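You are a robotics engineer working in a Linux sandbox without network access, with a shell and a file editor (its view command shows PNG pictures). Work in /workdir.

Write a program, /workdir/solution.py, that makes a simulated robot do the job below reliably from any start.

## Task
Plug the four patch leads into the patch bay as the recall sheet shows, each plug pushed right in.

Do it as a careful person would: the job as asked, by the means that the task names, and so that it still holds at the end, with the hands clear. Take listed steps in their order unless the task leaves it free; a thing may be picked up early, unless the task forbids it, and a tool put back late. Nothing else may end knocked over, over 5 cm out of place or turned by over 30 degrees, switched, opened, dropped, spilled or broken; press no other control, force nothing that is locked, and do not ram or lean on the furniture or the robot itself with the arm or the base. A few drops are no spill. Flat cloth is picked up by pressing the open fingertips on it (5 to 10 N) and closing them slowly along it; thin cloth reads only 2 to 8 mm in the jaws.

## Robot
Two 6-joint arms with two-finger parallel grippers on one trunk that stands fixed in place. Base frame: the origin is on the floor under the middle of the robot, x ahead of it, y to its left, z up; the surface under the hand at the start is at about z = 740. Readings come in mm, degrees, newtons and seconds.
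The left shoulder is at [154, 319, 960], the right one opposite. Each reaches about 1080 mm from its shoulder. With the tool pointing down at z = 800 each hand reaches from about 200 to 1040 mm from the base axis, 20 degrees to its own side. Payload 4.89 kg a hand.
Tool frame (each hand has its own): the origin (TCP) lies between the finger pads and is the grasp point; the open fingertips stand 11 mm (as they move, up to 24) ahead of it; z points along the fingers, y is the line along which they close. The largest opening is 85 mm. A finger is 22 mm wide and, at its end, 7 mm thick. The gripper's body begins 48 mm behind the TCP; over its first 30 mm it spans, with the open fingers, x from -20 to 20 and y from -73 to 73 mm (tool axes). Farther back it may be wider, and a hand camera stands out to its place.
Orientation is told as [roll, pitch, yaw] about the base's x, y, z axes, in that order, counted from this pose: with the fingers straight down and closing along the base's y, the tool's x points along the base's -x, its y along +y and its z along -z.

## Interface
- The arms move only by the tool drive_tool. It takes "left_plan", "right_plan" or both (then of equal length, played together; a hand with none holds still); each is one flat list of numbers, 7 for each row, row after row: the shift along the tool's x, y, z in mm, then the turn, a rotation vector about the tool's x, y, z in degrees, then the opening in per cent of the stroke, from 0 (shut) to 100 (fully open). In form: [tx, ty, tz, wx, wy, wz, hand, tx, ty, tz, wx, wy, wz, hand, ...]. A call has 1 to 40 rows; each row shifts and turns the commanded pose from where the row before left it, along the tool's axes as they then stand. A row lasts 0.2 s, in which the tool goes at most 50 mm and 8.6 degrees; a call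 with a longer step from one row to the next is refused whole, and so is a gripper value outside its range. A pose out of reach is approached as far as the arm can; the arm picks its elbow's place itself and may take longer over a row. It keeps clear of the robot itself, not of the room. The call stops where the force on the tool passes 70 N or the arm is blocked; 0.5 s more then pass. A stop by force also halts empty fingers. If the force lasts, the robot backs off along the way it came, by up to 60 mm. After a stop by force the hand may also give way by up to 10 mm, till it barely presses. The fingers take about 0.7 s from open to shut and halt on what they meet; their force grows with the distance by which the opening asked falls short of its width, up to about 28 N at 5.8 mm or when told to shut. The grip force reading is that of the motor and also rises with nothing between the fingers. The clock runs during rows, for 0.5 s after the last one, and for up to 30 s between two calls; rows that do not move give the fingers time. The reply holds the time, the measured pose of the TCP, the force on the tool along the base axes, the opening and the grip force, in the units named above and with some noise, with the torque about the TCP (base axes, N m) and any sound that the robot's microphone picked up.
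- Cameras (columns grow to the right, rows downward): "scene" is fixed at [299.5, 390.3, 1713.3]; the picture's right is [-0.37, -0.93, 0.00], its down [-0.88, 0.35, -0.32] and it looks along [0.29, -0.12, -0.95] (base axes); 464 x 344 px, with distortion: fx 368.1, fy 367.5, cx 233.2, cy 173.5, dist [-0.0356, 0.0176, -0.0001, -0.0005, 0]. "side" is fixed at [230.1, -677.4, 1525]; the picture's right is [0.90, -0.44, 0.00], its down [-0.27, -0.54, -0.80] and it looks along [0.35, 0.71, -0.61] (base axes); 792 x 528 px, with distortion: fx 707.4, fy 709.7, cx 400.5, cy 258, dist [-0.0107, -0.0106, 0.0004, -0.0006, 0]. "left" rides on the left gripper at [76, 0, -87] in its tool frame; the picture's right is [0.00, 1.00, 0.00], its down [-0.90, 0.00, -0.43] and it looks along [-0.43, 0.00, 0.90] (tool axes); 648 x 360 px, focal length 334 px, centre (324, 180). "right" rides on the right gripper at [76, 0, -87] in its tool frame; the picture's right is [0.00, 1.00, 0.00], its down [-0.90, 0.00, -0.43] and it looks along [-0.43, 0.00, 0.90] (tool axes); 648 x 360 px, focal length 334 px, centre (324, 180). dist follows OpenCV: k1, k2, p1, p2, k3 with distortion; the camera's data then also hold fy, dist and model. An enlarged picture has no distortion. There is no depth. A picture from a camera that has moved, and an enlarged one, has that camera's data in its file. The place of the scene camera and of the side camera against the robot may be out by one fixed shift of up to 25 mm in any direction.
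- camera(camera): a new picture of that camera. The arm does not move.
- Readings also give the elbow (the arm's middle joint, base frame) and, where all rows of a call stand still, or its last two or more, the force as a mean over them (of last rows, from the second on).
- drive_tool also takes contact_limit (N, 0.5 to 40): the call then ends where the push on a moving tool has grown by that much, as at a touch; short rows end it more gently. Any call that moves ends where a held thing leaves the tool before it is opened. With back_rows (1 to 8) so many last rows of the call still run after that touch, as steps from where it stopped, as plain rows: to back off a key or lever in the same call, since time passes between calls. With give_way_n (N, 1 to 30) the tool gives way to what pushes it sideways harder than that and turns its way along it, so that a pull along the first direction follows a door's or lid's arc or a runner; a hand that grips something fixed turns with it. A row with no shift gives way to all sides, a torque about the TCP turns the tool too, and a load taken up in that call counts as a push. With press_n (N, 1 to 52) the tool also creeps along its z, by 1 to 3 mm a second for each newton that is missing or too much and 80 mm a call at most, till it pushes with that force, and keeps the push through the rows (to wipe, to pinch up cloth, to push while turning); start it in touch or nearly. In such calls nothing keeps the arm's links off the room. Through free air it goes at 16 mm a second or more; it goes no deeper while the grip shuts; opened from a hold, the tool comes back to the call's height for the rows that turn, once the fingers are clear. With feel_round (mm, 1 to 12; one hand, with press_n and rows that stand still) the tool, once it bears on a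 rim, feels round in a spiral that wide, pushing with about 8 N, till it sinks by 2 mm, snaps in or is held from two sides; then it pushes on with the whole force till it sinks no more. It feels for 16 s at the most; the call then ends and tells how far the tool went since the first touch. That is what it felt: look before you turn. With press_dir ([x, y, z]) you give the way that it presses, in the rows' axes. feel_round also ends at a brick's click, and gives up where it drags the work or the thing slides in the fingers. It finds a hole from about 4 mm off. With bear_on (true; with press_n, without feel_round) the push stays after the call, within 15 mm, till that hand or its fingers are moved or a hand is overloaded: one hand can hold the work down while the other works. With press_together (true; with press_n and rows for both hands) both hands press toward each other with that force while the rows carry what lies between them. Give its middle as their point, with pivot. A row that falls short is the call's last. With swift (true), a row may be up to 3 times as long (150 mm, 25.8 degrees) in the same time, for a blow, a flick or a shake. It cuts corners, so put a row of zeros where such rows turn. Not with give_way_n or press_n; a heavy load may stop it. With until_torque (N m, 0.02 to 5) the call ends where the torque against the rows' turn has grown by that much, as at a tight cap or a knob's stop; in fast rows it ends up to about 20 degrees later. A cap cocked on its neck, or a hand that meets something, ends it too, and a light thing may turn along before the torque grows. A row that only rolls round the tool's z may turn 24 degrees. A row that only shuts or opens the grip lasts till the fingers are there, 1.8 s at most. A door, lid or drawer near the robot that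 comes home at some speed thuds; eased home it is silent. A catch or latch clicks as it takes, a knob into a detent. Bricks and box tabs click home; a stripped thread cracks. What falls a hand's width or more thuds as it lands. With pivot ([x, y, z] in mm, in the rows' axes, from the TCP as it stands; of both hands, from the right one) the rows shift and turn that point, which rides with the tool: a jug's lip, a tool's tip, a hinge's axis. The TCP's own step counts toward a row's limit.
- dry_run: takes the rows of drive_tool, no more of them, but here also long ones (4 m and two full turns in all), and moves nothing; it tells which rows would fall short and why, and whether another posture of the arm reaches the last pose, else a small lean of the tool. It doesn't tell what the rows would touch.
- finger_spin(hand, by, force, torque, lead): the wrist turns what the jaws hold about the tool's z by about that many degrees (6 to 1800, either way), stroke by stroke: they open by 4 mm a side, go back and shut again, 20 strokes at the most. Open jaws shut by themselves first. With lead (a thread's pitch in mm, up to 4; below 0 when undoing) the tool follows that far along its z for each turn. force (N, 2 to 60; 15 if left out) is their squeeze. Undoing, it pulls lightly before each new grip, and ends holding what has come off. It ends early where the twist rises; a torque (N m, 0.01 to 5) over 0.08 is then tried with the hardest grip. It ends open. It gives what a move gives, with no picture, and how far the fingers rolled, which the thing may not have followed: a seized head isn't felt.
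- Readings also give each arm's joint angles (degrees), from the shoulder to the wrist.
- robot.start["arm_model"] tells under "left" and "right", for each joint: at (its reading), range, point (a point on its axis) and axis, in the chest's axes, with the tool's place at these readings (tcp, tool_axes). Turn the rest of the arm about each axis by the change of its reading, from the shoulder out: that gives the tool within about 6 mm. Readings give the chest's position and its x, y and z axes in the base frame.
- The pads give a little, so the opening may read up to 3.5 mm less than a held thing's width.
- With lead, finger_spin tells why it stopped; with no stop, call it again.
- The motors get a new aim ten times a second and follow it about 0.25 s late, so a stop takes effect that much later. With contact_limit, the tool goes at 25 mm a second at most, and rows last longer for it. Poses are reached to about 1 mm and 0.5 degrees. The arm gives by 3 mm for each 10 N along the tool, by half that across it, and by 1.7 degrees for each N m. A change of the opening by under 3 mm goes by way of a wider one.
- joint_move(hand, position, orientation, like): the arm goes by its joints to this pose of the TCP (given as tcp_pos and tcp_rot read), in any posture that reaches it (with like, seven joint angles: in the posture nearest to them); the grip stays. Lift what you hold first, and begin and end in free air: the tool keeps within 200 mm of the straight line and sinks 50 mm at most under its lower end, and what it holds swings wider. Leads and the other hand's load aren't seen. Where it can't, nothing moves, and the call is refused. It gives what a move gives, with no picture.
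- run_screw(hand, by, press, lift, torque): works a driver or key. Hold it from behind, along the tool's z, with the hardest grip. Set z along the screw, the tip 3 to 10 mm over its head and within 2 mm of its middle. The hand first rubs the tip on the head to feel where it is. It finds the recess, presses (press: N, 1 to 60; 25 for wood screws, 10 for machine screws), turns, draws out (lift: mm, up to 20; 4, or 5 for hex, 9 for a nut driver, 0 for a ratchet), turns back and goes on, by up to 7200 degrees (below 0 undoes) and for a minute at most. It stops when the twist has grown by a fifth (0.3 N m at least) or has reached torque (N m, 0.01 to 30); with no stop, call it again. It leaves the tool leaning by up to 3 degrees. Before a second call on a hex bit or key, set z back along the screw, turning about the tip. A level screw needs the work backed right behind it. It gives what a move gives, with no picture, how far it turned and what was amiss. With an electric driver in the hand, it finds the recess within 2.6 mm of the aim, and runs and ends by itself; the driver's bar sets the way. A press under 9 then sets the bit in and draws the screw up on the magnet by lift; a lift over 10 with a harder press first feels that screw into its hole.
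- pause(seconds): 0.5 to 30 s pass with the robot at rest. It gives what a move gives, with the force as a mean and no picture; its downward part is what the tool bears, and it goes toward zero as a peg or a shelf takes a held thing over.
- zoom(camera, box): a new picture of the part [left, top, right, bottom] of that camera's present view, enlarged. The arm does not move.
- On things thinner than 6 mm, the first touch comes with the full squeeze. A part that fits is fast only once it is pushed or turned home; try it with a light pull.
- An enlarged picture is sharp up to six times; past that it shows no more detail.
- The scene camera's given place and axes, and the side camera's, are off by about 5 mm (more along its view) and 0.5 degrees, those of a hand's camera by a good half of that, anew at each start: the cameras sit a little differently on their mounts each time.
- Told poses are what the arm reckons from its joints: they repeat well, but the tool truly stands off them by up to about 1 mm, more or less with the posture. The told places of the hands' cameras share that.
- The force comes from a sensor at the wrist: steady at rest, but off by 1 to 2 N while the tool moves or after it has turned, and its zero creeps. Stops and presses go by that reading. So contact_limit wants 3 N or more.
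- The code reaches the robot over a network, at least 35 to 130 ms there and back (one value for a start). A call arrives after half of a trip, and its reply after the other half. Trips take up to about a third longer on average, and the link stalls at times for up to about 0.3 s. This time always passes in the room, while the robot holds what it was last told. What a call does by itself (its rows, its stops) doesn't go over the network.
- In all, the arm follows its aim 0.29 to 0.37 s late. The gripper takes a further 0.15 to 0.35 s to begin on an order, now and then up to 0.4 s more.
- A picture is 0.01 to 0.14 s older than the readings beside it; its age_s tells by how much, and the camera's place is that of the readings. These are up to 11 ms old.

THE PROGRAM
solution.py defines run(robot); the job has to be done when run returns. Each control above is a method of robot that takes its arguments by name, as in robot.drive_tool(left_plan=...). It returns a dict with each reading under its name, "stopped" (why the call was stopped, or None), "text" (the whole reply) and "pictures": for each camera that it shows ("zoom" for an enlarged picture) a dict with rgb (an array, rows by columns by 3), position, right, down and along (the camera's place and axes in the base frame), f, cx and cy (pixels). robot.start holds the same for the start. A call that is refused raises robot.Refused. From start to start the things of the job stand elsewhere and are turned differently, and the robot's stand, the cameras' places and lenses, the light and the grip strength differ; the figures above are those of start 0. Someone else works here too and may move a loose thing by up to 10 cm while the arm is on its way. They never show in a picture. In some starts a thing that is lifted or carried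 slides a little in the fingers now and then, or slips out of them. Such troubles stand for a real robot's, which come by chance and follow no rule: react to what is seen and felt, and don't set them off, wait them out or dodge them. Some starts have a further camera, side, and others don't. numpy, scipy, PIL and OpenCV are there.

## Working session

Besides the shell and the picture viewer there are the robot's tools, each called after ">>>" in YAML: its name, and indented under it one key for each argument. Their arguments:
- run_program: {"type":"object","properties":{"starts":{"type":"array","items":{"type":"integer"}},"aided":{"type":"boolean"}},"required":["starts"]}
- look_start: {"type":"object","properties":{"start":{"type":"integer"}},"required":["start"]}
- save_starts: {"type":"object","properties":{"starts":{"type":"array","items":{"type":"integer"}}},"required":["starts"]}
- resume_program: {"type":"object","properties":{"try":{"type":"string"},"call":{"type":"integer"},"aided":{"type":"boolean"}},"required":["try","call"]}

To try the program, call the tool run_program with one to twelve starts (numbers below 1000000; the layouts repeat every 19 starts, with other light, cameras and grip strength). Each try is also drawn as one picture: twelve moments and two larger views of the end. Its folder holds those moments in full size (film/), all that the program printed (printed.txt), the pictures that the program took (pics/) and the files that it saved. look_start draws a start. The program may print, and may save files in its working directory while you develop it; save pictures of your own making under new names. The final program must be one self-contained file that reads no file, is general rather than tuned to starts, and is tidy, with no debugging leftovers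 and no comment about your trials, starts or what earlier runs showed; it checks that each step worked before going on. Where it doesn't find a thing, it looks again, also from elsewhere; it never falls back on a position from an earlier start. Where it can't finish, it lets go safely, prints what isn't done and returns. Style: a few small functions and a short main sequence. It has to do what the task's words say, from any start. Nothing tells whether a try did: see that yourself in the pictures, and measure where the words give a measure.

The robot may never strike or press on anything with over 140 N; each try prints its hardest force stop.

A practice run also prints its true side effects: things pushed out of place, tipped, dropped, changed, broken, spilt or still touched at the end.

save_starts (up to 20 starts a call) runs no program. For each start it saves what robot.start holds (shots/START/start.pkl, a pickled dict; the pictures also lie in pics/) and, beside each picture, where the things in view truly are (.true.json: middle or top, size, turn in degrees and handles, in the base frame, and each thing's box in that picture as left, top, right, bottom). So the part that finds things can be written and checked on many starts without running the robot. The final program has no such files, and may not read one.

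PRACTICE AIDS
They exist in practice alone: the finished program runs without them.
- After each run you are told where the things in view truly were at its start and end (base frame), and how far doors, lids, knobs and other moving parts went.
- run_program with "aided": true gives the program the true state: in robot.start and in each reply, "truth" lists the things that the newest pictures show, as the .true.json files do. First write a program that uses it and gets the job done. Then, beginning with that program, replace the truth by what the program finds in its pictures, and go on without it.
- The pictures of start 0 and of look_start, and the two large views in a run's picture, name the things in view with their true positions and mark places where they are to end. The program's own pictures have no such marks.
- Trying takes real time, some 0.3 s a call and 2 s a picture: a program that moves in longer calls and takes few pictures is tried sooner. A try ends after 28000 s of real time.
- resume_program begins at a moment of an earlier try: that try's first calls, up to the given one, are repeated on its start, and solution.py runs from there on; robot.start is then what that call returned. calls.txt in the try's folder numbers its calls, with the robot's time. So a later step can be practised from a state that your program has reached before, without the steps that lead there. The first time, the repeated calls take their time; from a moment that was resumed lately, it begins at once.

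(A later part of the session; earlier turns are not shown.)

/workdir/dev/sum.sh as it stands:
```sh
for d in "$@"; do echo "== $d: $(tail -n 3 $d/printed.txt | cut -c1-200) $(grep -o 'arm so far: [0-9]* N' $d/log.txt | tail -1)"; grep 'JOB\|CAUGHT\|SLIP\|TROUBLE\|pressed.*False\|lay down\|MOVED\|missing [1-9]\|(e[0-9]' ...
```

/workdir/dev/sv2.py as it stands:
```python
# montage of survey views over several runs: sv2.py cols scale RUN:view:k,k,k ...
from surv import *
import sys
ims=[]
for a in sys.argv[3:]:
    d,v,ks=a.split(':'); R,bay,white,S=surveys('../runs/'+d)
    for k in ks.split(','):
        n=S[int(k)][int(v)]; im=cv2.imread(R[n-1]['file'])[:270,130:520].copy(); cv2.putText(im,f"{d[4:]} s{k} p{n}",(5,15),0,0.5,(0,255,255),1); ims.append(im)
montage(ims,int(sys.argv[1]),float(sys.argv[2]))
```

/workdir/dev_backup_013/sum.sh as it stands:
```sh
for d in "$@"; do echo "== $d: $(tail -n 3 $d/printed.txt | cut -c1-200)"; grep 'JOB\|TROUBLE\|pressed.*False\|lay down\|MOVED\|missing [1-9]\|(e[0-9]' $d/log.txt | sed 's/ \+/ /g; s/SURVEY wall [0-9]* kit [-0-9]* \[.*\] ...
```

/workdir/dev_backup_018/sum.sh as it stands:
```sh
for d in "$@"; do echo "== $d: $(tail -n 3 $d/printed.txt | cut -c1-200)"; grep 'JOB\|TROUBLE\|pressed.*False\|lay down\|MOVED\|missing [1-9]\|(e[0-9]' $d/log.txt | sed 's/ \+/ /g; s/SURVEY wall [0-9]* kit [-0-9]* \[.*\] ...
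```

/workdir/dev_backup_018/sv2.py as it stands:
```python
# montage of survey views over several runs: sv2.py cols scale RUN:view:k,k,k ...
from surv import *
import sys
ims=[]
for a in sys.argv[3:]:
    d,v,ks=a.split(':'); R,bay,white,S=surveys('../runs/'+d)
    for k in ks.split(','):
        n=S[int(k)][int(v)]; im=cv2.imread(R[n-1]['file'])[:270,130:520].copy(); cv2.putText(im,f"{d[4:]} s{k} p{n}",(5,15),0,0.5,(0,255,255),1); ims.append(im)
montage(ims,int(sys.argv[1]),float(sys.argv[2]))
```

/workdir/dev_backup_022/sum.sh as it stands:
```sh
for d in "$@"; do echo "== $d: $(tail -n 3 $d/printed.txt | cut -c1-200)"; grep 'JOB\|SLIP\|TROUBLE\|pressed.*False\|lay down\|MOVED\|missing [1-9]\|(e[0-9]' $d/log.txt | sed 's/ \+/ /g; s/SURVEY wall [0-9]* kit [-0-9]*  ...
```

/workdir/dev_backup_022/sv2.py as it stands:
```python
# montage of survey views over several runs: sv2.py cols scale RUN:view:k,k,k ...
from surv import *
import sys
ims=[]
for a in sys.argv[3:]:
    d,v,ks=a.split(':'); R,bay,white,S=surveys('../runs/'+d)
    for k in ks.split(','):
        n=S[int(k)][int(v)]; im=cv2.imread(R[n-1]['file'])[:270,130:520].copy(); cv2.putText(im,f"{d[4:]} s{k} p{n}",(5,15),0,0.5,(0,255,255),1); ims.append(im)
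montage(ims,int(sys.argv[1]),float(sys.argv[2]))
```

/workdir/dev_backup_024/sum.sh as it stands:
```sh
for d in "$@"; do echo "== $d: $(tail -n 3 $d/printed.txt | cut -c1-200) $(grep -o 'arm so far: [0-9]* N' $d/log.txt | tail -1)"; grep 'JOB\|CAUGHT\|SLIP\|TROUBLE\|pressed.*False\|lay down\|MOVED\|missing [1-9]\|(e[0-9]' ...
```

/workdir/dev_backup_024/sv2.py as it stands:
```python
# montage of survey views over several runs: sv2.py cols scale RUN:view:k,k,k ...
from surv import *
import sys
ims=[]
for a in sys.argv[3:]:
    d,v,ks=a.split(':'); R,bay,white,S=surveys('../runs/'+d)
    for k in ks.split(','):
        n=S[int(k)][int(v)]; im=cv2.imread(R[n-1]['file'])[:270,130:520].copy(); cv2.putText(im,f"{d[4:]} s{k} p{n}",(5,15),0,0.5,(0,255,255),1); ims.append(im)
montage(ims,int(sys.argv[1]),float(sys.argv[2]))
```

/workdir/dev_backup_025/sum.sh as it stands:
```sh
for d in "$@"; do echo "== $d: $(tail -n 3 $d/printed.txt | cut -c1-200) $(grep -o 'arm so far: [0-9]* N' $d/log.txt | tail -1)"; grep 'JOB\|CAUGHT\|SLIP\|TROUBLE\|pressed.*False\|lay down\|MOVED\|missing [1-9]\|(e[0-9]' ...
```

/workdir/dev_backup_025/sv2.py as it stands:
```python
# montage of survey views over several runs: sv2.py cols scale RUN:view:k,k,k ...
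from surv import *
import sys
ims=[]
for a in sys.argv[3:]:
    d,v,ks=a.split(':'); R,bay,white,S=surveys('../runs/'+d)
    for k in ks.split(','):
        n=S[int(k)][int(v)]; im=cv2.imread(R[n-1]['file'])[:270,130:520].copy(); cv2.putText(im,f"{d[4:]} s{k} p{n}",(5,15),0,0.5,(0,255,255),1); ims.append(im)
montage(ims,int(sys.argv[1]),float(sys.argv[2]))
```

>>> run_program:
  starts: [43,64,73,90,63,57,58,59,66,69,70,74]
  aided: true

```text
start 43: the program ran to its end; ended at 968 s after 348 calls; force stops 0; side effects: none; picture: runs/028_start43/film.png
truly, at the start (base frame, mm): red patch lead middle [664.0, 267.0, 745.0]; red plug middle [551.0, 294.0, 747.0], turned -29.0 degrees; red plug middle [571.0, 332.0, 747.0], turned -1.0 degrees; yellow patch lead middle [813.0, 480.0, 744.0]; yellow plug middle [722.0, 408.0, 747.0], turned -91.0 degrees; yellow plug middle [701.0, 451.0, 747.0], turned 131.0 degrees; blue patch lead middle [625.0, 310.0, 744.0]; blue plug middle [637.0, 196.0, 747.0], turned 136.0 degrees; blue plug middle [588.0, 200.0, 748.0], turned -135.0 degrees; green patch lead middle [506.0, 124.0, 744.0]; green plug middle [570.0, 29.0, 747.0], turned -25.0 degrees; green plug middle [526.0, 11.0, 747.0], turned -26.0 degrees; thumb nut middle [525.0, -100.0, 747.0], turned 90.0 degrees; slider cap middle [590.0, -100.0, 747.0], turned -90.0 degrees; knob middle [525.0, -155.0, 748.0], turned -90.0 degrees; thumb nut middle [590.0, -155.0, 747.0], turned 90.0 degrees
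truly, at the end (base frame, mm): red patch lead middle [772.0, 232.0, 878.0]; red plug middle [759.0, 240.0, 796.0], turned -66.0 degrees; red plug middle [715.0, 203.0, 796.0], turned 78.0 degrees; yellow patch lead middle [775.0, 145.0, 887.0]; yellow plug middle [716.0, 92.0, 796.0], turned 18.0 degrees; yellow plug middle [759.0, 203.0, 796.0], turned -38.0 degrees; blue patch lead middle [759.0, 147.0, 873.0]; blue plug middle [716.0, 166.0, 796.0], turned 179.0 degrees; blue plug middle [760.0, 166.0, 796.0], turned 1.0 degrees; green patch lead middle [755.0, 158.0, 866.0]; green plug middle [760.0, 92.0, 796.0], turned 3.0 degrees; green plug middle [715.0, 240.0, 796.0], turned -53.0 degrees; envelope module middle [720.0, -185.0, 763.0], turned -90.0 degrees; thumb nut middle [590.0, -155.0, 747.0], turned 90.0 degrees; thumb nut middle [525.0, -210.0, 747.0], turned 90.0 degrees; synth case middle [720.0, -365.0, 770.0], turned -90.0 degrees
All four leads are plugged in.

start 64: the program ran to its end; ended at 1532 s after 590 calls; force stops 0; side effects: pb yellow lead is still touched; picture: runs/028_start64/film.png
truly, at the start (base frame, mm): red patch lead middle [794.0, 392.0, 745.0]; red plug middle [694.0, 335.0, 747.0], turned -35.0 degrees; red plug middle [678.0, 381.0, 747.0], turned -76.0 degrees; yellow patch lead middle [973.0, 524.0, 744.0]; yellow plug middle [877.0, 460.0, 747.0], turned -104.0 degrees; yellow plug middle [860.0, 504.0, 747.0], turned 130.0 degrees; blue patch lead middle [753.0, 335.0, 748.0]; blue plug middle [787.0, 229.0, 747.0], turned 24.0 degrees; blue plug middle [748.0, 228.0, 749.0], turned 9.0 degrees; green patch lead middle [658.0, 169.0, 744.0]; green plug middle [701.0, 61.0, 747.0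], turned -38.0 degrees; green plug middle [653.0, 54.0, 747.0], turned -38.0 degrees; thumb nut middle [675.0, -50.0, 747.0], turned 90.0 degrees; knob middle [675.0, -105.0, 748.0], turned -90.0 degrees; thumb nut middle [675.0, -160.0, 747.0], turned 90.0 degrees; slider cap middle [740.0, -50.0, 747.0], turned -90.0 degrees
truly, at the end (base frame, mm): red patch lead middle [903.0, 243.0, 854.0]; red plug middle [915.0, 297.0, 796.0], turned 152.0 degrees; red plug middle [861.0, 277.0, 796.0], turned -110.0 degrees; yellow patch lead middle [632.0, 372.0, 1023.0]; yellow plug middle [646.0, 372.0, 982.0], turned -16.0 degrees; yellow plug middle [646.0, 335.0, 889.0], turned 90.0 degrees; blue patch lead middle [886.0, 226.0, 840.0]; blue plug middle [848.0, 242.0, 796.0], turned 156.0 degrees; blue plug middle [890.0, 227.0, 796.0], turned 168.0 degrees; green patch lead middle [900.0, 194.0, 810.0]; green plug middle [864.0, 158.0, 796.0], turned -23.0 degrees; green plug middle [779.0, 237.0, 763.0], turned -55.0 degrees; envelope module middle [870.0, -135.0, 763.0], turned -90.0 degrees; knob middle [740.0, -160.0, 748.0], turned -90.0 degrees; thumb nut middle [740.0, -105.0, 747.0], turned 90.0 degrees; synth case middle [870.0, -315.0, 770.0], turned -90.0 degrees
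Not done: no plug is home in BASS, CH 3, ECHO

start 73: the program ran to its end; ended at 762 s after 300 calls; force stops 0; side effects: none; picture: runs/028_start73/film.png
truly, at the start (base frame, mm): red patch lead middle [682.0, 385.0, 744.0]; red plug middle [566.0, 391.0, 747.0], turned 175.0 degrees; red plug middle [579.0, 437.0, 747.0], turned -154.0 degrees; yellow patch lead middle [728.0, 537.0, 744.0]; yellow plug middle [623.0, 488.0, 747.0], turned -104.0 degrees; yellow plug middle [612.0, 534.0, 747.0], turned 118.0 degrees; blue patch lead middle [600.0, 346.0, 743.0]; blue plug middle [641.0, 316.0, 751.0], turned -55.0 degrees; blue plug middle [618.0, 297.0, 747.0], turned 37.0 degrees; green patch lead middle [495.0, 345.0, 744.0]; green plug middle [549.0, 243.0, 747.0], turned -44.0 degrees; green plug middle [503.0, 230.0, 747.0], turned -31.0 degrees; thumb nut middle [525.0, 0.0, 747.0], turned 90.0 degrees; knob middle [525.0, -55.0, 748.0], turned -90.0 degrees; thumb nut middle [525.0, -110.0, 747.0], turned 90.0 degrees; slider cap middle [590.0, 0.0, 747.0], turned -90.0 degrees
truly, at the end (base frame, mm): red patch lead middle [803.0, 285.0, 895.0]; red plug middle [746.0, 277.0, 796.0], turned 1.0 degrees; red plug middle [788.0, 315.0, 796.0], turned -25.0 degrees; yellow patch lead middle [800.0, 211.0, 895.0]; yellow plug middle [749.0, 166.0, 796.0], turned 13.0 degrees; yellow plug middle [789.0, 278.0, 796.0], turned -34.0 degrees; blue patch lead middle [789.0, 244.0, 848.0]; blue plug middle [791.0, 241.0, 796.0], turned 114.0 degrees; blue plug middle [747.0, 240.0, 796.0], turned 30.0 degrees; green patch lead middle [795.0, 240.0, 861.0]; green plug middle [793.0, 167.0, 796.0], turned 3.0 degrees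; green plug middle [744.0, 314.0, 796.0], turned -45.0 degrees; envelope module middle [720.0, -85.0, 763.0], turned -90.0 degrees; synth case middle [720.0, -265.0, 770.0], turned -90.0 degrees; knob middle [590.0, -110.0, 748.0], turned -90.0 degrees; thumb nut middle [590.0, -55.0, 747.0], turned 90.0 degrees
All four leads are plugged in.

start 90: the program ran to its end; ended at 1921 s after 655 calls; force stops 0; side effects: none; picture: runs/028_start90/film.png
truly, at the start (base frame, mm): red patch lead middle [794.0, 302.0, 744.0]; red plug middle [681.0, 275.0, 747.0], turned -114.0 degrees; red plug middle [680.0, 323.0, 747.0], turned -129.0 degrees; yellow patch lead middle [740.0, 487.0, 744.0]; yellow plug middle [661.0, 402.0, 747.0], turned -82.0 degrees; yellow plug middle [634.0, 441.0, 747.0], turned 140.0 degrees; blue patch lead middle [693.0, 223.0, 754.0]; blue plug middle [679.0, 165.0, 747.0], turned 149.0 degrees; blue plug middle [641.0, 194.0, 747.0], turned -83.0 degrees; green patch lead middle [638.0, 115.0, 744.0]; green plug middle [670.0, 5.0, 747.0], turned -25.0 degrees; green plug middle [625.0, 22.0, 747.0], turned 170.0 degrees; thumb nut middle [575.0, -100.0, 747.0], turned 90.0 degrees; slider cap middle [640.0, -100.0, 747.0], turned -90.0 degrees; knob middle [575.0, -155.0, 748.0], turned -90.0 degrees; thumb nut middle [640.0, -155.0, 747.0], turned 90.0 degrees
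truly, at the end (base frame, mm): red patch lead middle [794.0, 302.0, 744.0]; red plug middle [681.0, 275.0, 747.0], turned -126.0 degrees; red plug middle [680.0, 316.0, 747.0], turned 131.0 degrees; yellow patch lead middle [809.0, 120.0, 854.0]; yellow plug middle [794.0, 54.0, 796.0], turned 34.0 degrees; yellow plug middle [814.0, 172.0, 796.0], turned -23.0 degrees; blue patch lead middle [788.0, 108.0, 836.0]; blue plug middle [822.0, 136.0, 796.0], turned 124.0 degrees; blue plug middle [779.0, 127.0, 796.0], turned 61.0 degrees; green patch lead middle [776.0, 122.0, 808.0]; green plug middle [837.0, 63.0, 796.0], turned 24.0 degrees; green plug middle [676.0, 64.0, 748.0], turned 84.0 degrees; synth case middle [770.0, -365.0, 770.0], turned -90.0 degrees; knob middle [640.0, -210.0, 748.0], turned -90.0 degrees; envelope module middle [770.0, -185.0, 763.0], turned -90.0 degrees; power board middle [635.0, -365.0, 747.0], turned -88.0 degrees
Not done: no plug is home in MIC, COMP, ECHO

start 63: the program ran to its end; ended at 1922 s after 702 calls; force stops 0; side effects: pb red lead a on the floor; pb red lead b on the floor; picture: runs/028_start63/film.png
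truly, at the start (base frame, mm): red patch lead middle [704.0, 468.0, 745.0]; red plug middle [608.0, 401.0, 747.0], turned 114.0 degrees; red plug middle [594.0, 444.0, 747.0], turned 118.0 degrees; yellow patch lead middle [688.0, 524.0, 745.0]; yellow plug middle [579.0, 507.0, 747.0], turned -73.0 degrees; yellow plug middle [572.0, 544.0, 747.0], turned -92.0 degrees; blue patch lead middle [637.0, 286.0, 744.0]; blue plug middle [644.0, 172.0, 747.0], turned -153.0 degrees; blue plug middle [597.0, 179.0, 747.0], turned -42.0 degrees; green patch lead middle [565.0, 262.0, 744.0]; green plug middle [550.0, 148.0, 747.0], turned -67.0 degrees; green plug middle [505.0, 164.0, 747.0], turned -75.0 degrees; thumb nut middle [525.0, 0.0, 747.0], turned 90.0 degrees; slider cap middle [590.0, 0.0, 747.0], turned -90.0 degrees; thumb nut middle [590.0, -55.0, 747.0], turned 90.0 degrees; knob middle [525.0, -55.0, 748.0], turned -90.0 degrees
truly, at the end (base frame, mm): red patch lead middle [349.0, 123.0, 5.0]; red plug middle [462.0, 164.0, 7.0], turned -63.0 degrees; red plug middle [412.0, 223.0, 7.0], turned 137.0 degrees; yellow patch lead middle [747.0, 275.0, 829.0]; yellow plug middle [715.0, 187.0, 796.0], turned -168.0 degrees; yellow plug middle [789.0, 281.0, 796.0], turned 132.0 degrees; blue patch lead middle [778.0, 214.0, 886.0]; blue plug middle [736.0, 258.0, 796.0], turned 25.0 degrees; blue plug middle [778.0, 246.0, 796.0], turned -24.0 degrees; green patch lead middle [773.0, 211.0, 824.0]; green plug middle [757.0, 175.0, 796.0], turned -7.0 degrees; green plug middle [652.0, 179.0, 764.0], turned -48.0 degrees; envelope module middle [720.0, -85.0, 763.0], turned -90.0 degrees; knob middle [590.0, -110.0, 748.0], turned -90.0 degrees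; synth case middle [720.0, -265.0, 770.0], turned -90.0 degrees; thumb nut middle [590.0, -55.0, 747.0], turned 90.0 degrees
Not done: no plug is home in MIC, COMP, ECHO

start 57: the program ran to its end; ended at 783 s after 298 calls; force stops 0; side effects: none; picture: runs/028_start57/film.png
truly, at the start (base frame, mm): red patch lead middle [734.0, 390.0, 744.0]; red plug middle [623.0, 363.0, 748.0], turned -152.0 degrees; red plug middle [619.0, 410.0, 747.0], turned 114.0 degrees; yellow patch lead middle [792.0, 533.0, 744.0]; yellow plug middle [694.0, 473.0, 747.0], turned -98.0 degrees; yellow plug middle [677.0, 518.0, 747.0], turned 124.0 degrees; blue patch lead middle [584.0, 335.0, 744.0]; blue plug middle [596.0, 221.0, 747.0], turned -119.0 degrees; blue plug middle [548.0, 226.0, 747.0], turned 156.0 degrees; green patch lead middle [537.0, 201.0, 744.0]; green plug middle [528.0, 85.0, 747.0], turned -67.0 degrees; green plug middle [482.0, 99.0, 747.0], turned -105.0 degrees; slider cap middle [540.0, -50.0, 747.0], turned -90.0 degrees; thumb nut middle [475.0, -50.0, 747.0], turned 90.0 degrees; oscillator module middle [670.0, -50.0, 763.0], turned -90.0 degrees; thumb nut middle [540.0, -105.0, 747.0], turned 90.0 degrees
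truly, at the end (base frame, mm): red patch lead middle [739.0, 220.0, 865.0]; red plug middle [688.0, 230.0, 796.0], turned 117.0 degrees; red plug middle [724.0, 275.0, 796.0], turned 8.0 degrees; yellow patch lead middle [723.0, 185.0, 840.0]; yellow plug middle [711.0, 121.0, 796.0], turned 79.0 degrees; yellow plug middle [732.0, 239.0, 796.0], turned -35.0 degrees; blue patch lead middle [758.0, 183.0, 887.0]; blue plug middle [697.0, 193.0, 796.0], turned 41.0 degrees; blue plug middle [739.0, 202.0, 796.0], turned 15.0 degrees; green patch lead middle [721.0, 195.0, 840.0]; green plug middle [754.0, 130.0, 796.0], turned 17.0 degrees; green plug middle [681.0, 266.0, 796.0], turned -27.0 degrees; envelope module middle [670.0, -135.0, 763.0], turned -90.0 degrees; synth case middle [670.0, -315.0, 770.0], turned -90.0 degrees; thumb nut middle [540.0, -105.0, 747.0], turned 90.0 degrees; power board middle [535.0, -315.0, 747.0], turned -88.0 degrees
All four leads are plugged in.

start 58: the program ran to its end; ended at 755 s after 278 calls; force stops 0; side effects: none; picture: runs/028_start58/film.png
truly, at the start (base frame, mm): red patch lead middle [680.0, 480.0, 744.0]; red plug middle [596.0, 402.0, 747.0], turned -84.0 degrees; red plug middle [571.0, 443.0, 747.0], turned -107.0 degrees; yellow patch lead middle [750.0, 571.0, 744.0]; yellow plug middle [640.0, 537.0, 747.0], turned -112.0 degrees; yellow plug middle [636.0, 585.0, 747.0], turned 110.0 degrees; blue patch lead middle [591.0, 255.0, 744.0]; blue plug middle [639.0, 150.0, 747.0], turned -147.0 degrees; blue plug middle [593.0, 139.0, 747.0], turned -8.0 degrees; green patch lead middle [527.0, 209.0, 744.0]; green plug middle [539.0, 94.0, 747.0], turned -19.0 degrees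; green plug middle [492.0, 100.0, 747.0], turned -20.0 degrees; thumb nut middle [525.0, 0.0, 747.0], turned 90.0 degrees; knob middle [525.0, -55.0, 748.0], turned -90.0 degrees; slider cap middle [590.0, 0.0, 747.0], turned -90.0 degrees; thumb nut middle [590.0, -55.0, 747.0], turned 90.0 degrees
truly, at the end (base frame, mm): red patch lead middle [804.0, 271.0, 879.0]; red plug middle [737.0, 270.0, 796.0], turned 42.0 degrees; red plug middle [782.0, 305.0, 796.0], turned -19.0 degrees; yellow patch lead middle [760.0, 224.0, 846.0]; yellow plug middle [732.0, 159.0, 796.0], turned 111.0 degrees; yellow plug middle [781.0, 268.0, 796.0], turned -25.0 degrees; blue patch lead middle [799.0, 200.0, 870.0]; blue plug middle [736.0, 233.0, 796.0], turned 28.0 degrees; blue plug middle [779.0, 232.0, 796.0], turned -3.0 degrees; green patch lead middle [797.0, 226.0, 870.0]; green plug middle [776.0, 157.0, 796.0], turned -2.0 degrees; green plug middle [738.0, 307.0, 796.0], turned -41.0 degrees; synth case middle [720.0, -265.0, 770.0], turned -90.0 degrees; knob middle [590.0, -110.0, 748.0], turned -90.0 degrees; envelope module middle [720.0, -85.0, 763.0], turned -90.0 degrees; power board middle [585.0, -265.0, 747.0], turned -88.0 degrees
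All four leads are plugged in.

start 59: the program ran to its end; ended at 944 s after 367 calls; force stops 0; side effects: none; picture: runs/028_start59/film.png
truly, at the start (base frame, mm): red patch lead middle [880.0, 326.0, 744.0]; red plug middle [783.0, 277.0, 747.0], turned -105.0 degrees; red plug middle [775.0, 324.0, 747.0], turned 110.0 degrees; yellow patch lead middle [739.0, 359.0, 744.0]; yellow plug middle [621.0, 358.0, 747.0], turned -117.0 degrees; yellow plug middle [638.0, 403.0, 747.0], turned 77.0 degrees; blue patch lead middle [663.0, 183.0, 744.0]; blue plug middle [688.0, 71.0, 747.0], turned -130.0 degrees; blue plug middle [639.0, 71.0, 747.0], turned -48.0 degrees; green patch lead middle [572.0, 169.0, 744.0]; green plug middle [602.0, 58.0, 747.0], turned -44.0 degrees; green plug middle [554.0, 55.0, 747.0], turned -44.0 degrees; thumb nut middle [575.0, -100.0, 747.0], turned 90.0 degrees; slider cap middle [640.0, -100.0, 747.0], turned -90.0 degrees; knob middle [575.0, -155.0, 748.0], turned -90.0 degrees; thumb nut middle [640.0, -155.0, 747.0], turned 90.0 degrees
truly, at the end (base frame, mm): red patch lead middle [809.0, 180.0, 890.0]; red plug middle [758.0, 156.0, 796.0], turned -1.0 degrees; red plug middle [798.0, 198.0, 796.0], turned -4.0 degrees; yellow patch lead middle [829.0, 109.0, 884.0]; yellow plug middle [771.0, 46.0, 796.0], turned -4.0 degrees; yellow plug middle [802.0, 161.0, 796.0], turned -37.0 degrees; blue patch lead middle [817.0, 79.0, 870.0]; blue plug middle [762.0, 119.0, 796.0], turned -35.0 degrees; blue plug middle [806.0, 124.0, 796.0], turned 8.0 degrees; green patch lead middle [814.0, 131.0, 893.0]; green plug middle [815.0, 51.0, 796.0], turned 8.0 degrees; green plug middle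 [754.0, 193.0, 796.0], turned -6.0 degrees; knob middle [640.0, -210.0, 748.0], turned -90.0 degrees; synth case middle [770.0, -365.0, 770.0], turned -90.0 degrees; power board middle [635.0, -365.0, 747.0], turned -88.0 degrees; envelope module middle [770.0, -185.0, 763.0], turned -90.0 degrees
All four leads are plugged in.

start 66: the program ran to its end; ended at 859 s after 316 calls; force stops 0; side effects: none; picture: runs/028_start66/film.png
truly, at the start (base frame, mm): red patch lead middle [840.0, 335.0, 744.0]; red plug middle [728.0, 309.0, 747.0], turned -110.0 degrees; red plug middle [727.0, 356.0, 747.0], turned -154.0 degrees; yellow patch lead middle [921.0, 447.0, 744.0]; yellow plug middle [807.0, 437.0, 747.0], turned -124.0 degrees; yellow plug middle [812.0, 484.0, 747.0], turned 98.0 degrees; blue patch lead middle [686.0, 254.0, 744.0]; blue plug middle [740.0, 152.0, 747.0], turned -95.0 degrees; blue plug middle [695.0, 139.0, 747.0], turned -160.0 degrees; green patch lead middle [673.0, 130.0, 744.0]; green plug middle [708.0, 18.0, 747.0], turned -22.0 degrees; green plug middle [661.0, 30.0, 747.0], turned -174.0 degrees; thumb nut middle [625.0, -100.0, 747.0], turned 90.0 degrees; knob middle [625.0, -155.0, 748.0], turned -90.0 degrees; slider cap middle [690.0, -100.0, 747.0], turned -90.0 degrees; thumb nut middle [690.0, -155.0, 747.0], turned 90.0 degrees
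truly, at the end (base frame, mm): red patch lead middle [863.0, 163.0, 843.0]; red plug middle [827.0, 177.0, 796.0], turned 83.0 degrees; red plug middle [866.0, 219.0, 796.0], turned 2.0 degrees; yellow patch lead middle [893.0, 116.0, 891.0]; yellow plug middle [841.0, 66.0, 796.0], turned -18.0 degrees; yellow plug middle [871.0, 182.0, 796.0], turned -21.0 degrees; blue patch lead middle [899.0, 170.0, 869.0]; blue plug middle [876.0, 145.0, 796.0], turned 9.0 degrees; blue plug middle [832.0, 140.0, 796.0], turned -20.0 degrees; green patch lead middle [865.0, 157.0, 854.0]; green plug middle [885.0, 72.0, 796.0], turned 11.0 degrees; green plug middle [822.0, 213.0, 796.0], turned -70.0 degrees; knob middle [690.0, -210.0, 748.0], turned -90.0 degrees; envelope module middle [820.0, -185.0, 763.0], turned -90.0 degrees; synth case middle [820.0, -365.0, 770.0], turned -90.0 degrees; thumb nut middle [690.0, -155.0, 747.0], turned 90.0 degrees
All four leads are plugged in.

start 69: the program ran to its end; ended at 731 s after 287 calls; force stops 0; side effects: none; picture: runs/028_start69/film.png
truly, at the start (base frame, mm): red patch lead middle [715.0, 295.0, 744.0]; red plug middle [598.0, 297.0, 747.0], turned -117.0 degrees; red plug middle [615.0, 342.0, 747.0], turned 180.0 degrees; yellow patch lead middle [838.0, 428.0, 744.0]; yellow plug middle [723.0, 433.0, 747.0], turned -132.0 degrees; yellow plug middle [735.0, 480.0, 747.0], turned 90.0 degrees; blue patch lead middle [649.0, 195.0, 744.0]; blue plug middle [690.0, 87.0, 747.0], turned -92.0 degrees; blue plug middle [644.0, 80.0, 747.0], turned -166.0 degrees; green patch lead middle [623.0, 81.0, 744.0]; green plug middle [634.0, -34.0, 747.0], turned -39.0 degrees; green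 plug middle [593.0, -9.0, 747.0], turned 160.0 degrees; thumb nut middle [575.0, -100.0, 747.0], turned 90.0 degrees; slider cap middle [640.0, -100.0, 747.0], turned -90.0 degrees; knob middle [575.0, -155.0, 748.0], turned -90.0 degrees; thumb nut middle [640.0, -155.0, 747.0], turned 90.0 degrees
truly, at the end (base frame, mm): red patch lead middle [833.0, 216.0, 838.0]; red plug middle [788.0, 198.0, 796.0], turned 22.0 degrees; red plug middle [828.0, 239.0, 796.0], turned 5.0 degrees; yellow patch lead middle [818.0, 157.0, 846.0]; yellow plug middle [800.0, 87.0, 796.0], turned 33.0 degrees; yellow plug middle [832.0, 203.0, 796.0], turned -14.0 degrees; blue patch lead middle [867.0, 182.0, 848.0]; blue plug middle [836.0, 166.0, 796.0], turned 9.0 degrees; blue plug middle [793.0, 161.0, 796.0], turned -11.0 degrees; green patch lead middle [821.0, 179.0, 846.0]; green plug middle [844.0, 92.0, 796.0], turned 7.0 degrees; green plug middle [784.0, 235.0, 796.0], turned -70.0 degrees; envelope module middle [770.0, -185.0, 763.0], turned -90.0 degrees; synth case middle [770.0, -365.0, 770.0], turned -90.0 degrees; oscillator module middle [770.0, -100.0, 763.0], turned -90.0 degrees; slider cap middle [640.0, -100.0, 747.0], turned -90.0 degrees
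All four leads are plugged in.

start 70: the program ran to its end; ended at 867 s after 323 calls; force stops 0; side effects: none; picture: runs/028_start70/film.png
truly, at the start (base frame, mm): red patch lead middle [908.0, 315.0, 744.0]; red plug middle [795.0, 289.0, 747.0], turned -115.0 degrees; red plug middle [794.0, 337.0, 747.0], turned -130.0 degrees; yellow patch lead middle [833.0, 513.0, 744.0]; yellow plug middle [728.0, 467.0, 747.0], turned -106.0 degrees; yellow plug middle [718.0, 514.0, 747.0], turned 116.0 degrees; blue patch lead middle [707.0, 180.0, 744.0]; blue plug middle [728.0, 67.0, 747.0], turned -129.0 degrees; blue plug middle [680.0, 69.0, 747.0], turned -176.0 degrees; green patch lead middle [653.0, 90.0, 744.0]; green plug middle [660.0, -28.0, 747.0], turned -23.0 degrees; green plug middle [615.0, -13.0, 747.0], turned -59.0 degrees; thumb nut middle [625.0, -100.0, 747.0], turned 90.0 degrees; knob middle [625.0, -155.0, 748.0], turned -90.0 degrees; slider cap middle [690.0, -100.0, 747.0], turned -90.0 degrees; thumb nut middle [625.0, -210.0, 747.0], turned 90.0 degrees
truly, at the end (base frame, mm): red patch lead middle [857.0, 175.0, 865.0]; red plug middle [819.0, 167.0, 796.0], turned 55.0 degrees; red plug middle [852.0, 214.0, 796.0], turned 4.0 degrees; yellow patch lead middle [896.0, 116.0, 886.0]; yellow plug middle [848.0, 59.0, 796.0], turned 12.0 degrees; yellow plug middle [862.0, 178.0, 796.0], turned -19.0 degrees; blue patch lead middle [896.0, 153.0, 878.0]; blue plug middle [872.0, 142.0, 796.0], turned 18.0 degrees; blue plug middle [829.0, 131.0, 796.0], turned -35.0 degrees; green patch lead middle [884.0, 158.0, 875.0]; green plug middle [891.0, 70.0, 796.0], turned 14.0 degrees; green plug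 middle [810.0, 202.0, 796.0], turned -62.0 degrees; knob middle [690.0, -210.0, 748.0], turned -90.0 degrees; synth case middle [820.0, -365.0, 770.0], turned -90.0 degrees; envelope module middle [820.0, -185.0, 763.0], turned -90.0 degrees; thumb nut middle [690.0, -155.0, 747.0], turned 90.0 degrees
All four leads are plugged in.

start 74: the program ran to its end; ended at 915 s after 344 calls; force stops 0; side effects: none; picture: runs/028_start74/film.png
truly, at the start (base frame, mm): red patch lead middle [692.0, 349.0, 744.0]; red plug middle [575.0, 340.0, 747.0], turned -116.0 degrees; red plug middle [591.0, 385.0, 747.0], turned -160.0 degrees; yellow patch lead middle [720.0, 585.0, 744.0]; yellow plug middle [633.0, 509.0, 747.0], turned -88.0 degrees; yellow plug middle [609.0, 551.0, 747.0], turned 134.0 degrees; blue patch lead middle [600.0, 142.0, 744.0]; blue plug middle [652.0, 38.0, 747.0], turned 3.0 degrees; blue plug middle [605.0, 30.0, 747.0], turned -13.0 degrees; green patch lead middle [453.0, 330.0, 744.0]; green plug middle [489.0, 220.0, 747.0], turned -41.0 degrees; green plug middle [441.0, 215.0, 747.0], turned -42.0 degrees; slider cap middle [540.0, -50.0, 747.0], turned -90.0 degrees; thumb nut middle [475.0, -50.0, 747.0], turned 90.0 degrees; oscillator module middle [670.0, -50.0, 763.0], turned -90.0 degrees; thumb nut middle [540.0, -105.0, 747.0], turned 90.0 degrees
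truly, at the end (base frame, mm): red patch lead middle [762.0, 267.0, 881.0]; red plug middle [689.0, 255.0, 796.0], turned -28.0 degrees; red plug middle [738.0, 285.0, 796.0], turned -16.0 degrees; yellow patch lead middle [738.0, 178.0, 887.0]; yellow plug middle [671.0, 146.0, 796.0], turned 13.0 degrees; yellow plug middle [732.0, 248.0, 796.0], turned -42.0 degrees; blue patch lead middle [748.0, 207.0, 883.0]; blue plug middle [683.0, 219.0, 796.0], turned 5.0 degrees; blue plug middle [726.0, 212.0, 796.0], turned 9.0 degrees; green patch lead middle [742.0, 209.0, 886.0]; green plug middle [715.0, 139.0, 796.0], turned 0.0 degrees; green plug middle [695.0, 292.0, 796.0], turned -12.0 degrees; knob middle [540.0, -160.0, 748.0], turned -90.0 degrees; envelope module middle [670.0, -135.0, 763.0], turned -90.0 degrees; thumb nut middle [540.0, -105.0, 747.0], turned 90.0 degrees; synth case middle [670.0, -315.0, 770.0], turned -90.0 degrees
All four leads are plugged in.
```

```bash
cd /workdir; cp -r dev dev_backup_028; W=105 sh dev/sum.sh runs/028_start64 runs/028_start63
```

```text
== runs/028_start64: Not done: no plug is home in BASS, CH 3, ECHO 
JOB KEYS <blue [749.3 239.1 747. ] [-16. -99. 0.] q0.95> (45, 0, 0, 6.3) True False 2.7
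SLIP 12 az -0 pitch -5.9 tip 5.3 1.5 q0.83 | err -0.9 -0.4 -0.2 y 0.5
JOB MIC <red [819.9 244.3 768.8] [-80. 4. -59.] q0.98> (22, 0, 0, 7.0) False True 10.1
lay down at <red [721.3 165.2 747. ] [ 0. -100. 0.] q1.00>
JOB CH 1 <blue [885.9 132. 798.1] [-54. -83. -14.] q0.99> (35, 0, 8, 6.3) True False 4.5
JOB AMP <green [698.7 72. 747. ] [ 20. -98. 0.] q1.00> (45, 0, 0, 6.3) True False 0.8
JOB BASS <yellow [870.8 508.1 747. ] [-94. -34. -0.] q0.86> (-30, 0, -8, 4.0) False False 7.1
lay down at <yellow [701.3 165.2 747. ] [ 0. -100. 0.] q1.00>
JOB BASS <yellow [718.8 185.3 747. ] [ 31. -95. 0.] q0.99> (45, 0, 0, 6.3) True False 1.1
JOB CH 3 <yellow [798.3 285.7 761.9] [-72. 54. -43.] q0.96> (45, 0, -8, 11.0) True False 0.2
JOB MIC <red [631.5 479.7 747. ] [-79. 62. 0.] q1.00> (45, -15, 0, 6.3) True False 3.9
JOB COMP <red [756. 218.8 750.7] [-74. -65. -18.] q1.00> (45, 0, 0, 11.0) True False -0.0
  seen g100 missing 1
  seen b74(e8) g100 missing 0
JOB KEYS <blue [932. 214.5 798.5] [ 17. -4. -98.] q0.74> (55, 0, -8, 14.0) False True 8.0
TROUBLE the plug didn't come up with the fingers
  seen g100 missing 1
BAY MOVED [906.3 215.2 789.2] -0.3503810213964924 -> [907. 204. 790.] -4.717334527380464
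  seen g100 missing 1
JOB CH 1 <blue [885. 205.8 805.5] [ -0. -0. -100.] q1.00> (45, 0, -25, 11.0) True False 10.2
CAUGHT [-1.1 -2.6 -2.8]
TROUBLE the plug was lost on its way
  seen b99 g100 missing 1
JOB KEYS <blue [810.1 252.6 767.6] [ 31. 77. -56.] q0.99> (45, 0, -25, 11.0) True False -0.1
TROUBLE something lies in the way to the plug
BAY MOVED [907. 204. 790.] -4.717334527380464 -> [868.6 234.8 790. ] -20.10742757656945
JOB push home KEYS 0.9
JOB CH 1 <blue [807.7 221.9 799.2] [-23. 95. 22.] q0.93> (45, 0, -8, 8.5) True False 2.3
SLIP 104 az -10 pitch -17.2 tip 13.2 4.5 q0.82 | err -1.9 -0.1 -1.4 y -0.8
lay down at <blue [734.9 262.4 749. ] [-94. 34. 0.] q1.00>
JOB CH 1 <blue [749.7 256.3 757.3] [-71. 63. -33.] q0.96> (45, 0, -8, 11.0) True False -0.4
JOB BASS <yellow [773.1 310.3 747. ] [-68. 74. -0.] q0.95> (210, 0, 0, 6.3) False False 6.8
lay down at <yellow [701.3 115.2 747. ] [ 0. -100. 0.] q1.00>
JOB BASS <yellow [735.3 247.2 747. ] [ 26. -97. -0.] q0.95> (55, 0, -45, 14.0) False True 8.0
lay down at <yellow [701.3 315.2 747. ] [ 0. 100. 0.] q1.00>
  seen g100 missing 2
  seen g99 missing 2
  seen g100 missing 2
  seen g100 missing 2
  seen g100 missing 2
  seen g100 missing 2
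  seen g100 missing 2
  seen g100 missing 2
  seen g99 missing 2
  seen g100 missing 2
== runs/028_start63: Not done: no plug is home in MIC, COMP, ECHO 
JOB KEYS <blue [598.7 190. 747. ] [-14. -99. -0.] q0.98> (45, 0, 0, 6.3) True False 0.9
JOB CH 1 <blue [640.2 277.1 761.4] [-74. 52. -42.] q0.96> (45, 0, -8, 11.0) True False -0.6
JOB AMP <green [553.9 158.6 747. ] [-33. -94. 0.] q1.00> (45, 0, 0, 6.3) True False 1.4
JOB BASS <yellow [584.5 544.3 747. ] [-100. 4. -0.] q0.93> (35, 0, -8, 4.0) False False 8.9
lay down at <yellow [552.8 153.4 747. ] [ 0. -100. 0.] q1.00>
JOB BASS <yellow [554.5 152.3 747. ] [-14. -99. -0.] q0.98> (22, 0, 0, 14.0) False True 8.8
lay down at <yellow [552.8 353.4 747. ] [ 0. 100. 0.] q1.00>
  seen y99 g100 missing 3
JOB BASS <yellow [493.5 312.2 747. ] [100. 4. 0.] q0.99> (210, 0, 0, 6.3) False False 12.2
lay down at <yellow [552.8 153.4 747. ] [ 0. -100. 0.] q1.00>
  seen y99 y83(e20) g100 missing 2
JOB BASS <yellow [550.6 156.9 747. ] [ 33. -94. 0.] q0.99> (55, 0, 0, 6.3) True False 10.4
  seen y83 g100 missing 2
JOB CH 3 <yellow [724. 383.5 751.6] [-89. 40. -19.] q0.83> (210, -30, -8, 6.3) False False 11.9
TROUBLE the plug didn't come up with the fingers
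  seen y86 g100 missing 2
JOB CH 3 <yellow [730. 383.1 750.4] [-91. 38. -17.] q0.86> (0, -30, 0, 6.3) False False 13.3
TROUBLE the plug didn't come up with the fingers
  seen y79 g100 missing 2
JOB CH 3 <yellow [728.2 385.3 748.3] [-90. 43. -11.] q0.79> (45, 0, 0, 14.0) False True 7.6
TROUBLE the plug didn't come up with the fingers
  seen y81 g100 missing 2
JOB BASS <yellow [789.4 282.6 805. ] [ -0. -0. -100.] q1.00> (55, 0, 100, 11.0) True False 3.7
  seen y93 g100 missing 2
JOB CH 3 <yellow [712.4 380.4 749.8] [-95. 27. -16.] q0.93> (-30, 0, -8, 6.3) False False 9.9
lay down at <yellow [639.7 330. 748.5] [-96. 28. 0.] q1.00>
  seen y97 g100 missing 2
JOB CH 3 <yellow [644.9 329.5 755.2] [-94. -20. -28.] q0.97> (45, 0, 0, 11.0) True False -0.2
pressed [-1.2 -1. 2. ] False
  seen g100 missing 2
JOB push home CH 3 0.0
  seen g100 missing 2
JOB push home CH 3 0.0
  seen g99 missing 2
JOB CH 3 <yellow [715.7 188.7 809. ] [ -0. -0. -100.] q1.00> (45, 0, 0, 8.5) False False 0.2
lay down at <yellow [647.5 286. 767.5] [-77. 23. -60.] q1.00>
  seen y96 g100 missing 2
JOB CH 3 <yellow [655.9 283.6 763.7] [-84. 25. -47.] q0.96> (45, 0, -8, 11.0) True False 0.3
pressed [-1.5 -0.9 3.4] False
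  seen g100 missing 2
JOB push home CH 3 0.0
  seen g100 missing 2
JOB push home CH 3 0.0
  seen g100 missing 2
JOB CH 3 <yellow [715.7 188.7 809. ] [ -0. -0. -100.] q1.00> (55, 0, -45, 8.5) False False 0.5
lay down at <yellow [647.5 286. 767.5] [-77. 23. -60.] q1.00>
  seen y94 g99 missing 2
JOB CH 3 <yellow [661.9 284. 749.4] [-56. 82. -14.] q0.94> (-30, 0, 0, 8.5) False False 12.0
lay down at <yellow [617. 253.3 748.5] [-96. 28. 0.] q1.00>
  seen y95 g100 missing 2
JOB CH 3 <yellow [663.3 288.7 747. ] [-55. 83. -0.] q0.95> (210, 0, -8, 4.0) False False 16.0
lay down at <yellow [617. 253.3 748.5] [-96. 28. 0.] q1.00>
  seen y95 g100 missing 2
JOB CH 3 <yellow [660.7 281.4 747. ] [-59. 81. -0.] q0.95> (-30, 30, 0, 6.3) False False 19.7
lay down at <yellow [617. 253.3 748.5] [-96. 28. 0.] q1.00>
  seen y93 g100 missing 2
JOB CH 3 <yellow [665.5 294.2 747. ] [-52. 85. -0.] q0.93> (210, 30, 0, 6.3) False False 22.8
lay down at <yellow [617. 253.3 748.5] [-96. 28. 0.] q1.00>
  seen y95 g100 missing 2
JOB BASS <yellow [789.4 282.6 805. ] [ -0. -0. -100.] q1.00> (55, 0, 70, 11.0) True False 4.3
  seen y95 g99 missing 2
JOB CH 3 <yellow [671.4 282.8 747. ] [-13. 99. 0.] q0.95> (45, 0, 70, 2.5) False True 11.6
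TROUBLE the plug didn't come up with the fingers
  seen y93 g100 missing 2
JOB CH 3 <yellow [671.6 281.9 747. ] [-12. 99. -0.] q0.93> (-30, 30, 0, 6.3) False False 16.8
lay down at <yellow [639.7 330. 748.5] [-96. 28. 0.] q1.00>
  seen y96 g100 missing 2
JOB CH 3 <yellow [638.6 332.6 747. ] [ -0. 100. 0.] q0.96> (45, -30, 0, 6.3) True False 8.5
  seen g100 missing 2
```

```bash
cd /workdir; W=95 sh dev/sum.sh runs/028_start90 | grep -v '  seen' | head -50; grep -n '^bay\|^standing\|^SURVEY' runs/028_start64/log.txt | sed -n 26,38p | cut -c1-150
```

```text
== runs/028_start90: Not done: no plug is home in MIC, COMP, ECHO 
JOB KEYS <blue [686.5 173.9 747. ] [-59. -81. -0.] q0.98> (210, 0, 0, 6.3) False False 6.7
lay down at <blue [595.6 231. 747. ] [ 0. 100. 0.] q1.00>
JOB KEYS <blue [599.6 228.3 747. ] [34. 94. 0.] q0.99> (45, 0, -8, 14.0) False True 7.8
TROUBLE the plug didn't come up with the fingers
JOB KEYS <blue [644.2 162.6 751.3] [ 97. 16. -18.] q0.87> (45, 0, 0, 11.0) True False 5.8
SLIP 21 az 12 pitch -16.3 tip 12.6 1.1 q0.69 | err 6.8 -3.0 -1.5 y 10.5
SLIP 22 az 12 pitch -5.4 tip 6.2 -6.3 q0.71 | err 10.7 -8.9 6.1 y 1.4
lay down at <blue [595.6 81. 747. ] [ 0. -100. 0.] q1.00>
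JOB KEYS <blue [649.2 94.8 747. ] [ 43. -91. 0.] q0.95> (55, 0, 0, 6.3) True False 7.8
SLIP 28 az 12 pitch 16.6 tip -25.3 3.2 q0.82 
SLIP 29 az 12 pitch 16.2 tip -24.8 3.0 q0.84 
SLIP 30 az 11 pitch 16.8 tip -25.6 3.1 q0.81 
lay down at <blue [595.6 231. 747. ] [ 0. 100. 0.] q1.00>
JOB KEYS <blue [584.8 196.2 747. ] [-53. 84. -0.] q0.99> (45, 15, 0, 6.3) True False 5.5
JOB KEYS <blue [822.2 135.6 804.7] [ -0. -0. -100.] q1.00> (55, 0, -70, 11.0) True False 4.9
SLIP 47 az 12 pitch -1.5 tip 2.5 -7.9 q0.73 | err 1.3 -1.4 6.7 y -0.4
lay down at <blue [595.6 81. 747. ] [ 0. -100. 0.] q1.00>
JOB KEYS <blue [606.6 83.4 747. ] [-17. -99. -0.] q0.94> (45, 0, -45, 14.0) False True 7.9
TROUBLE the plug didn't come up with the fingers
JOB KEYS <blue [585.5 86.7 747. ] [ 21. -98. 0.] q0.90> (210, 30, 0, 6.3) False False 13.7
lay down at <blue [595.6 81. 747. ] [ 0. -100. 0.] q1.00>
JOB KEYS <blue [649.7 83.9 747. ] [ 3. -100. 0.] q0.97> (55, -15, 0, 6.3) True False 6.7
SLIP 62 az 11 pitch 26.5 tip -35.9 7.8 q0.18 | err -31.7 40.4 -9.0 y -0.7
JOB CH 1 <blue [844.1 168. 808.3] [ 33. -30. -90.] q0.74> (45, 0, -25, 14.0) False True 7.2
lay down at <blue [684. 126.9 767.2] [-78. -16. -60.] q1.00>
TROUBLE the hand was stopped on its way
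TROUBLE caught
TROUBLE caught
TROUBLE caught
JOB CH 1 <blue [798.1 156.6 813.8] [ 26. -86. -43.] q0.84> (45, 0, -45, 11.0) True False 6.9
TROUBLE something lies in the way to the plug
JOB CH 1 <blue [797.1 151.7 806.1] [ 33. -93. -16.] q0.81> (35, 15, 8, 8.5) True False 10.7
TROUBLE the hand was stopped on its way
TROUBLE caught
TROUBLE caught
JOB KEYS <blue [605. 228.7 747. ] [-76. 66. -0.] q0.99> (45, 0, 0, 6.3) True False 1.9
JOB CH 1 <blue [802.3 175.9 830.6] [-45. -41. -79.] q0.81> (55, 0, 25, 7.0) False True 9.5
lay down at <blue [692.2 87.7 767.2] [-78. -16. -60.] q1.00>
JOB KEYS <blue [822.2 135.6 804.7] [ -0. -0. -100.] q1.00> (45, 0, 100, 11.0) True False 3.5
pressed [-1.8 -0.5 3.9] False
JOB push home KEYS 0.0
JOB CH 1 <blue [834.9 81.5 796.2] [-90. -43. -2.] q0.86> (-30, 0, 25, 2.5) False True 11.3
lay down at <blue [692.2 87.7 767.2] [-78. -16. -60.] q1.00>
JOB CH 1 <blue [701.9 109.5 760.4] [-96. 19. -19.] q0.89> (45, 0, -25, 11.0) True False 5.5
TROUBLE no entry
SLIP 117 az -18 pitch 7.4 tip -5.4 6.7 q0.59 
JOB AMP <green [677.5 11.2 747. ] [-75. -66. 0.] q1.00> (35, 0, 0, 6.3) True False 9.0
JOB BASS <yellow [643.3 448. 747. ] [-83. -56. -0.] q0.94> (-30, 0, -8, 4.0) False False 8.1
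lay down at <yellow [595.6 81. 747. ] [ 0. -100. 0.] q1.00>
473:bay 0.41 [-0.9  0.5  0.8] 0.1 {'KEYS': 2, 'DRUM': 4, 'ECHO': 3, 'CH 2': 2}
474:standing blue -3.0 0.47
475:SURVEY wall 627 kit 24 ['AMP', 'BASS', 'CH 1', 'CH 3', 'COMP', 'MIC'] [] g100 missing 1
489:bay 0.4 [-0.6  0.4  0.8] -0.0 {'ECHO': 4, 'DRUM': 2, 'CH 2': 1}
490:SURVEY wall 627 kit 24 ['AMP', 'BASS', 'CH 1', 'CH 3', 'COMP', 'MIC'] [] b74(e8) g100 missing 0
518:bay 0.35 [182.9 -75.3   0.8] 6.4 {}
519:SURVEY wall 627 kit 24 ['AMP', 'BASS', 'CH 1', 'CH 3', 'COMP', 'MIC'] [] g100 missing 1
534:bay 0.33 [0. 0. 0.] 0.0 {'ECHO': 3, 'CH 1': 1, 'CH 2': 4, 'DRUM': 2, 'CH 3': 1}
535:SURVEY wall 627 kit 24 ['AMP', 'BASS', 'CH 1', 'CH 3', 'COMP', 'MIC'] [] g100 missing 1
582:bay 0.46 [153.9  66.5   0. ] 10.7 {}
584:SURVEY wall 627 kit 24 ['AMP', 'BASS', 'CH 3', 'COMP', 'MIC'] [] b99 g100 missing 1
612:bay 0.51 [0. 0. 0.] 0.0 {'BASS': 4, 'DRUM': 4, 'ECHO': 3, 'CH 1': 4, 'CH 2': 4, 'CH 3': 4}
613:standing yellow -4.0 -0.2
```

```bash
cd /workdir/dev; python3 sv2.py 4 0.8 028_start63:0:3,4,5,6 028_start64:0:8,9,10,20; grep option ../runs/028_start63/log.txt | sed -n 5,12p | cut -c1-120
```

```text
  option <green [553.9 158.6 747. ] [-33. -94.   0.] q1.00> AMP (45, 0, 0, 6.3) True False 1.44
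  option <yellow [591.7 506.  747. ] [-100.    9.   -0.] q0.94> BASS (35, 0, -8, 4.0) False False 10.83
  option <yellow [584.5 544.3 747. ] [-100.    4.   -0.] q0.93> BASS (35, 0, -8, 4.0) False False 9.97
  option <yellow [491.7 303.7 747. ] [-84.  54.  -0.] q0.99> BASS (22, 0, 0, 2.5) False True 12.95
  option <yellow [554.5 152.3 747. ] [-14. -99.  -0.] q0.98> BASS (22, 0, 0, 14.0) False True 9.08
  option <yellow [493.5 312.2 747. ] [100.   4.   0.] q0.99> BASS (210, 0, 0, 6.3) False False 12.29
  option <yellow [550.6 156.9 747. ] [ 33. -94.   0.] q0.99> BASS (55, 0, 0, 6.3) True False 10.55
  option <yellow [544.3 174.2 747. ] [ 35. -94.  -0.] q0.83> BASS (55, 0, 0, 6.3) True False 12.92
```

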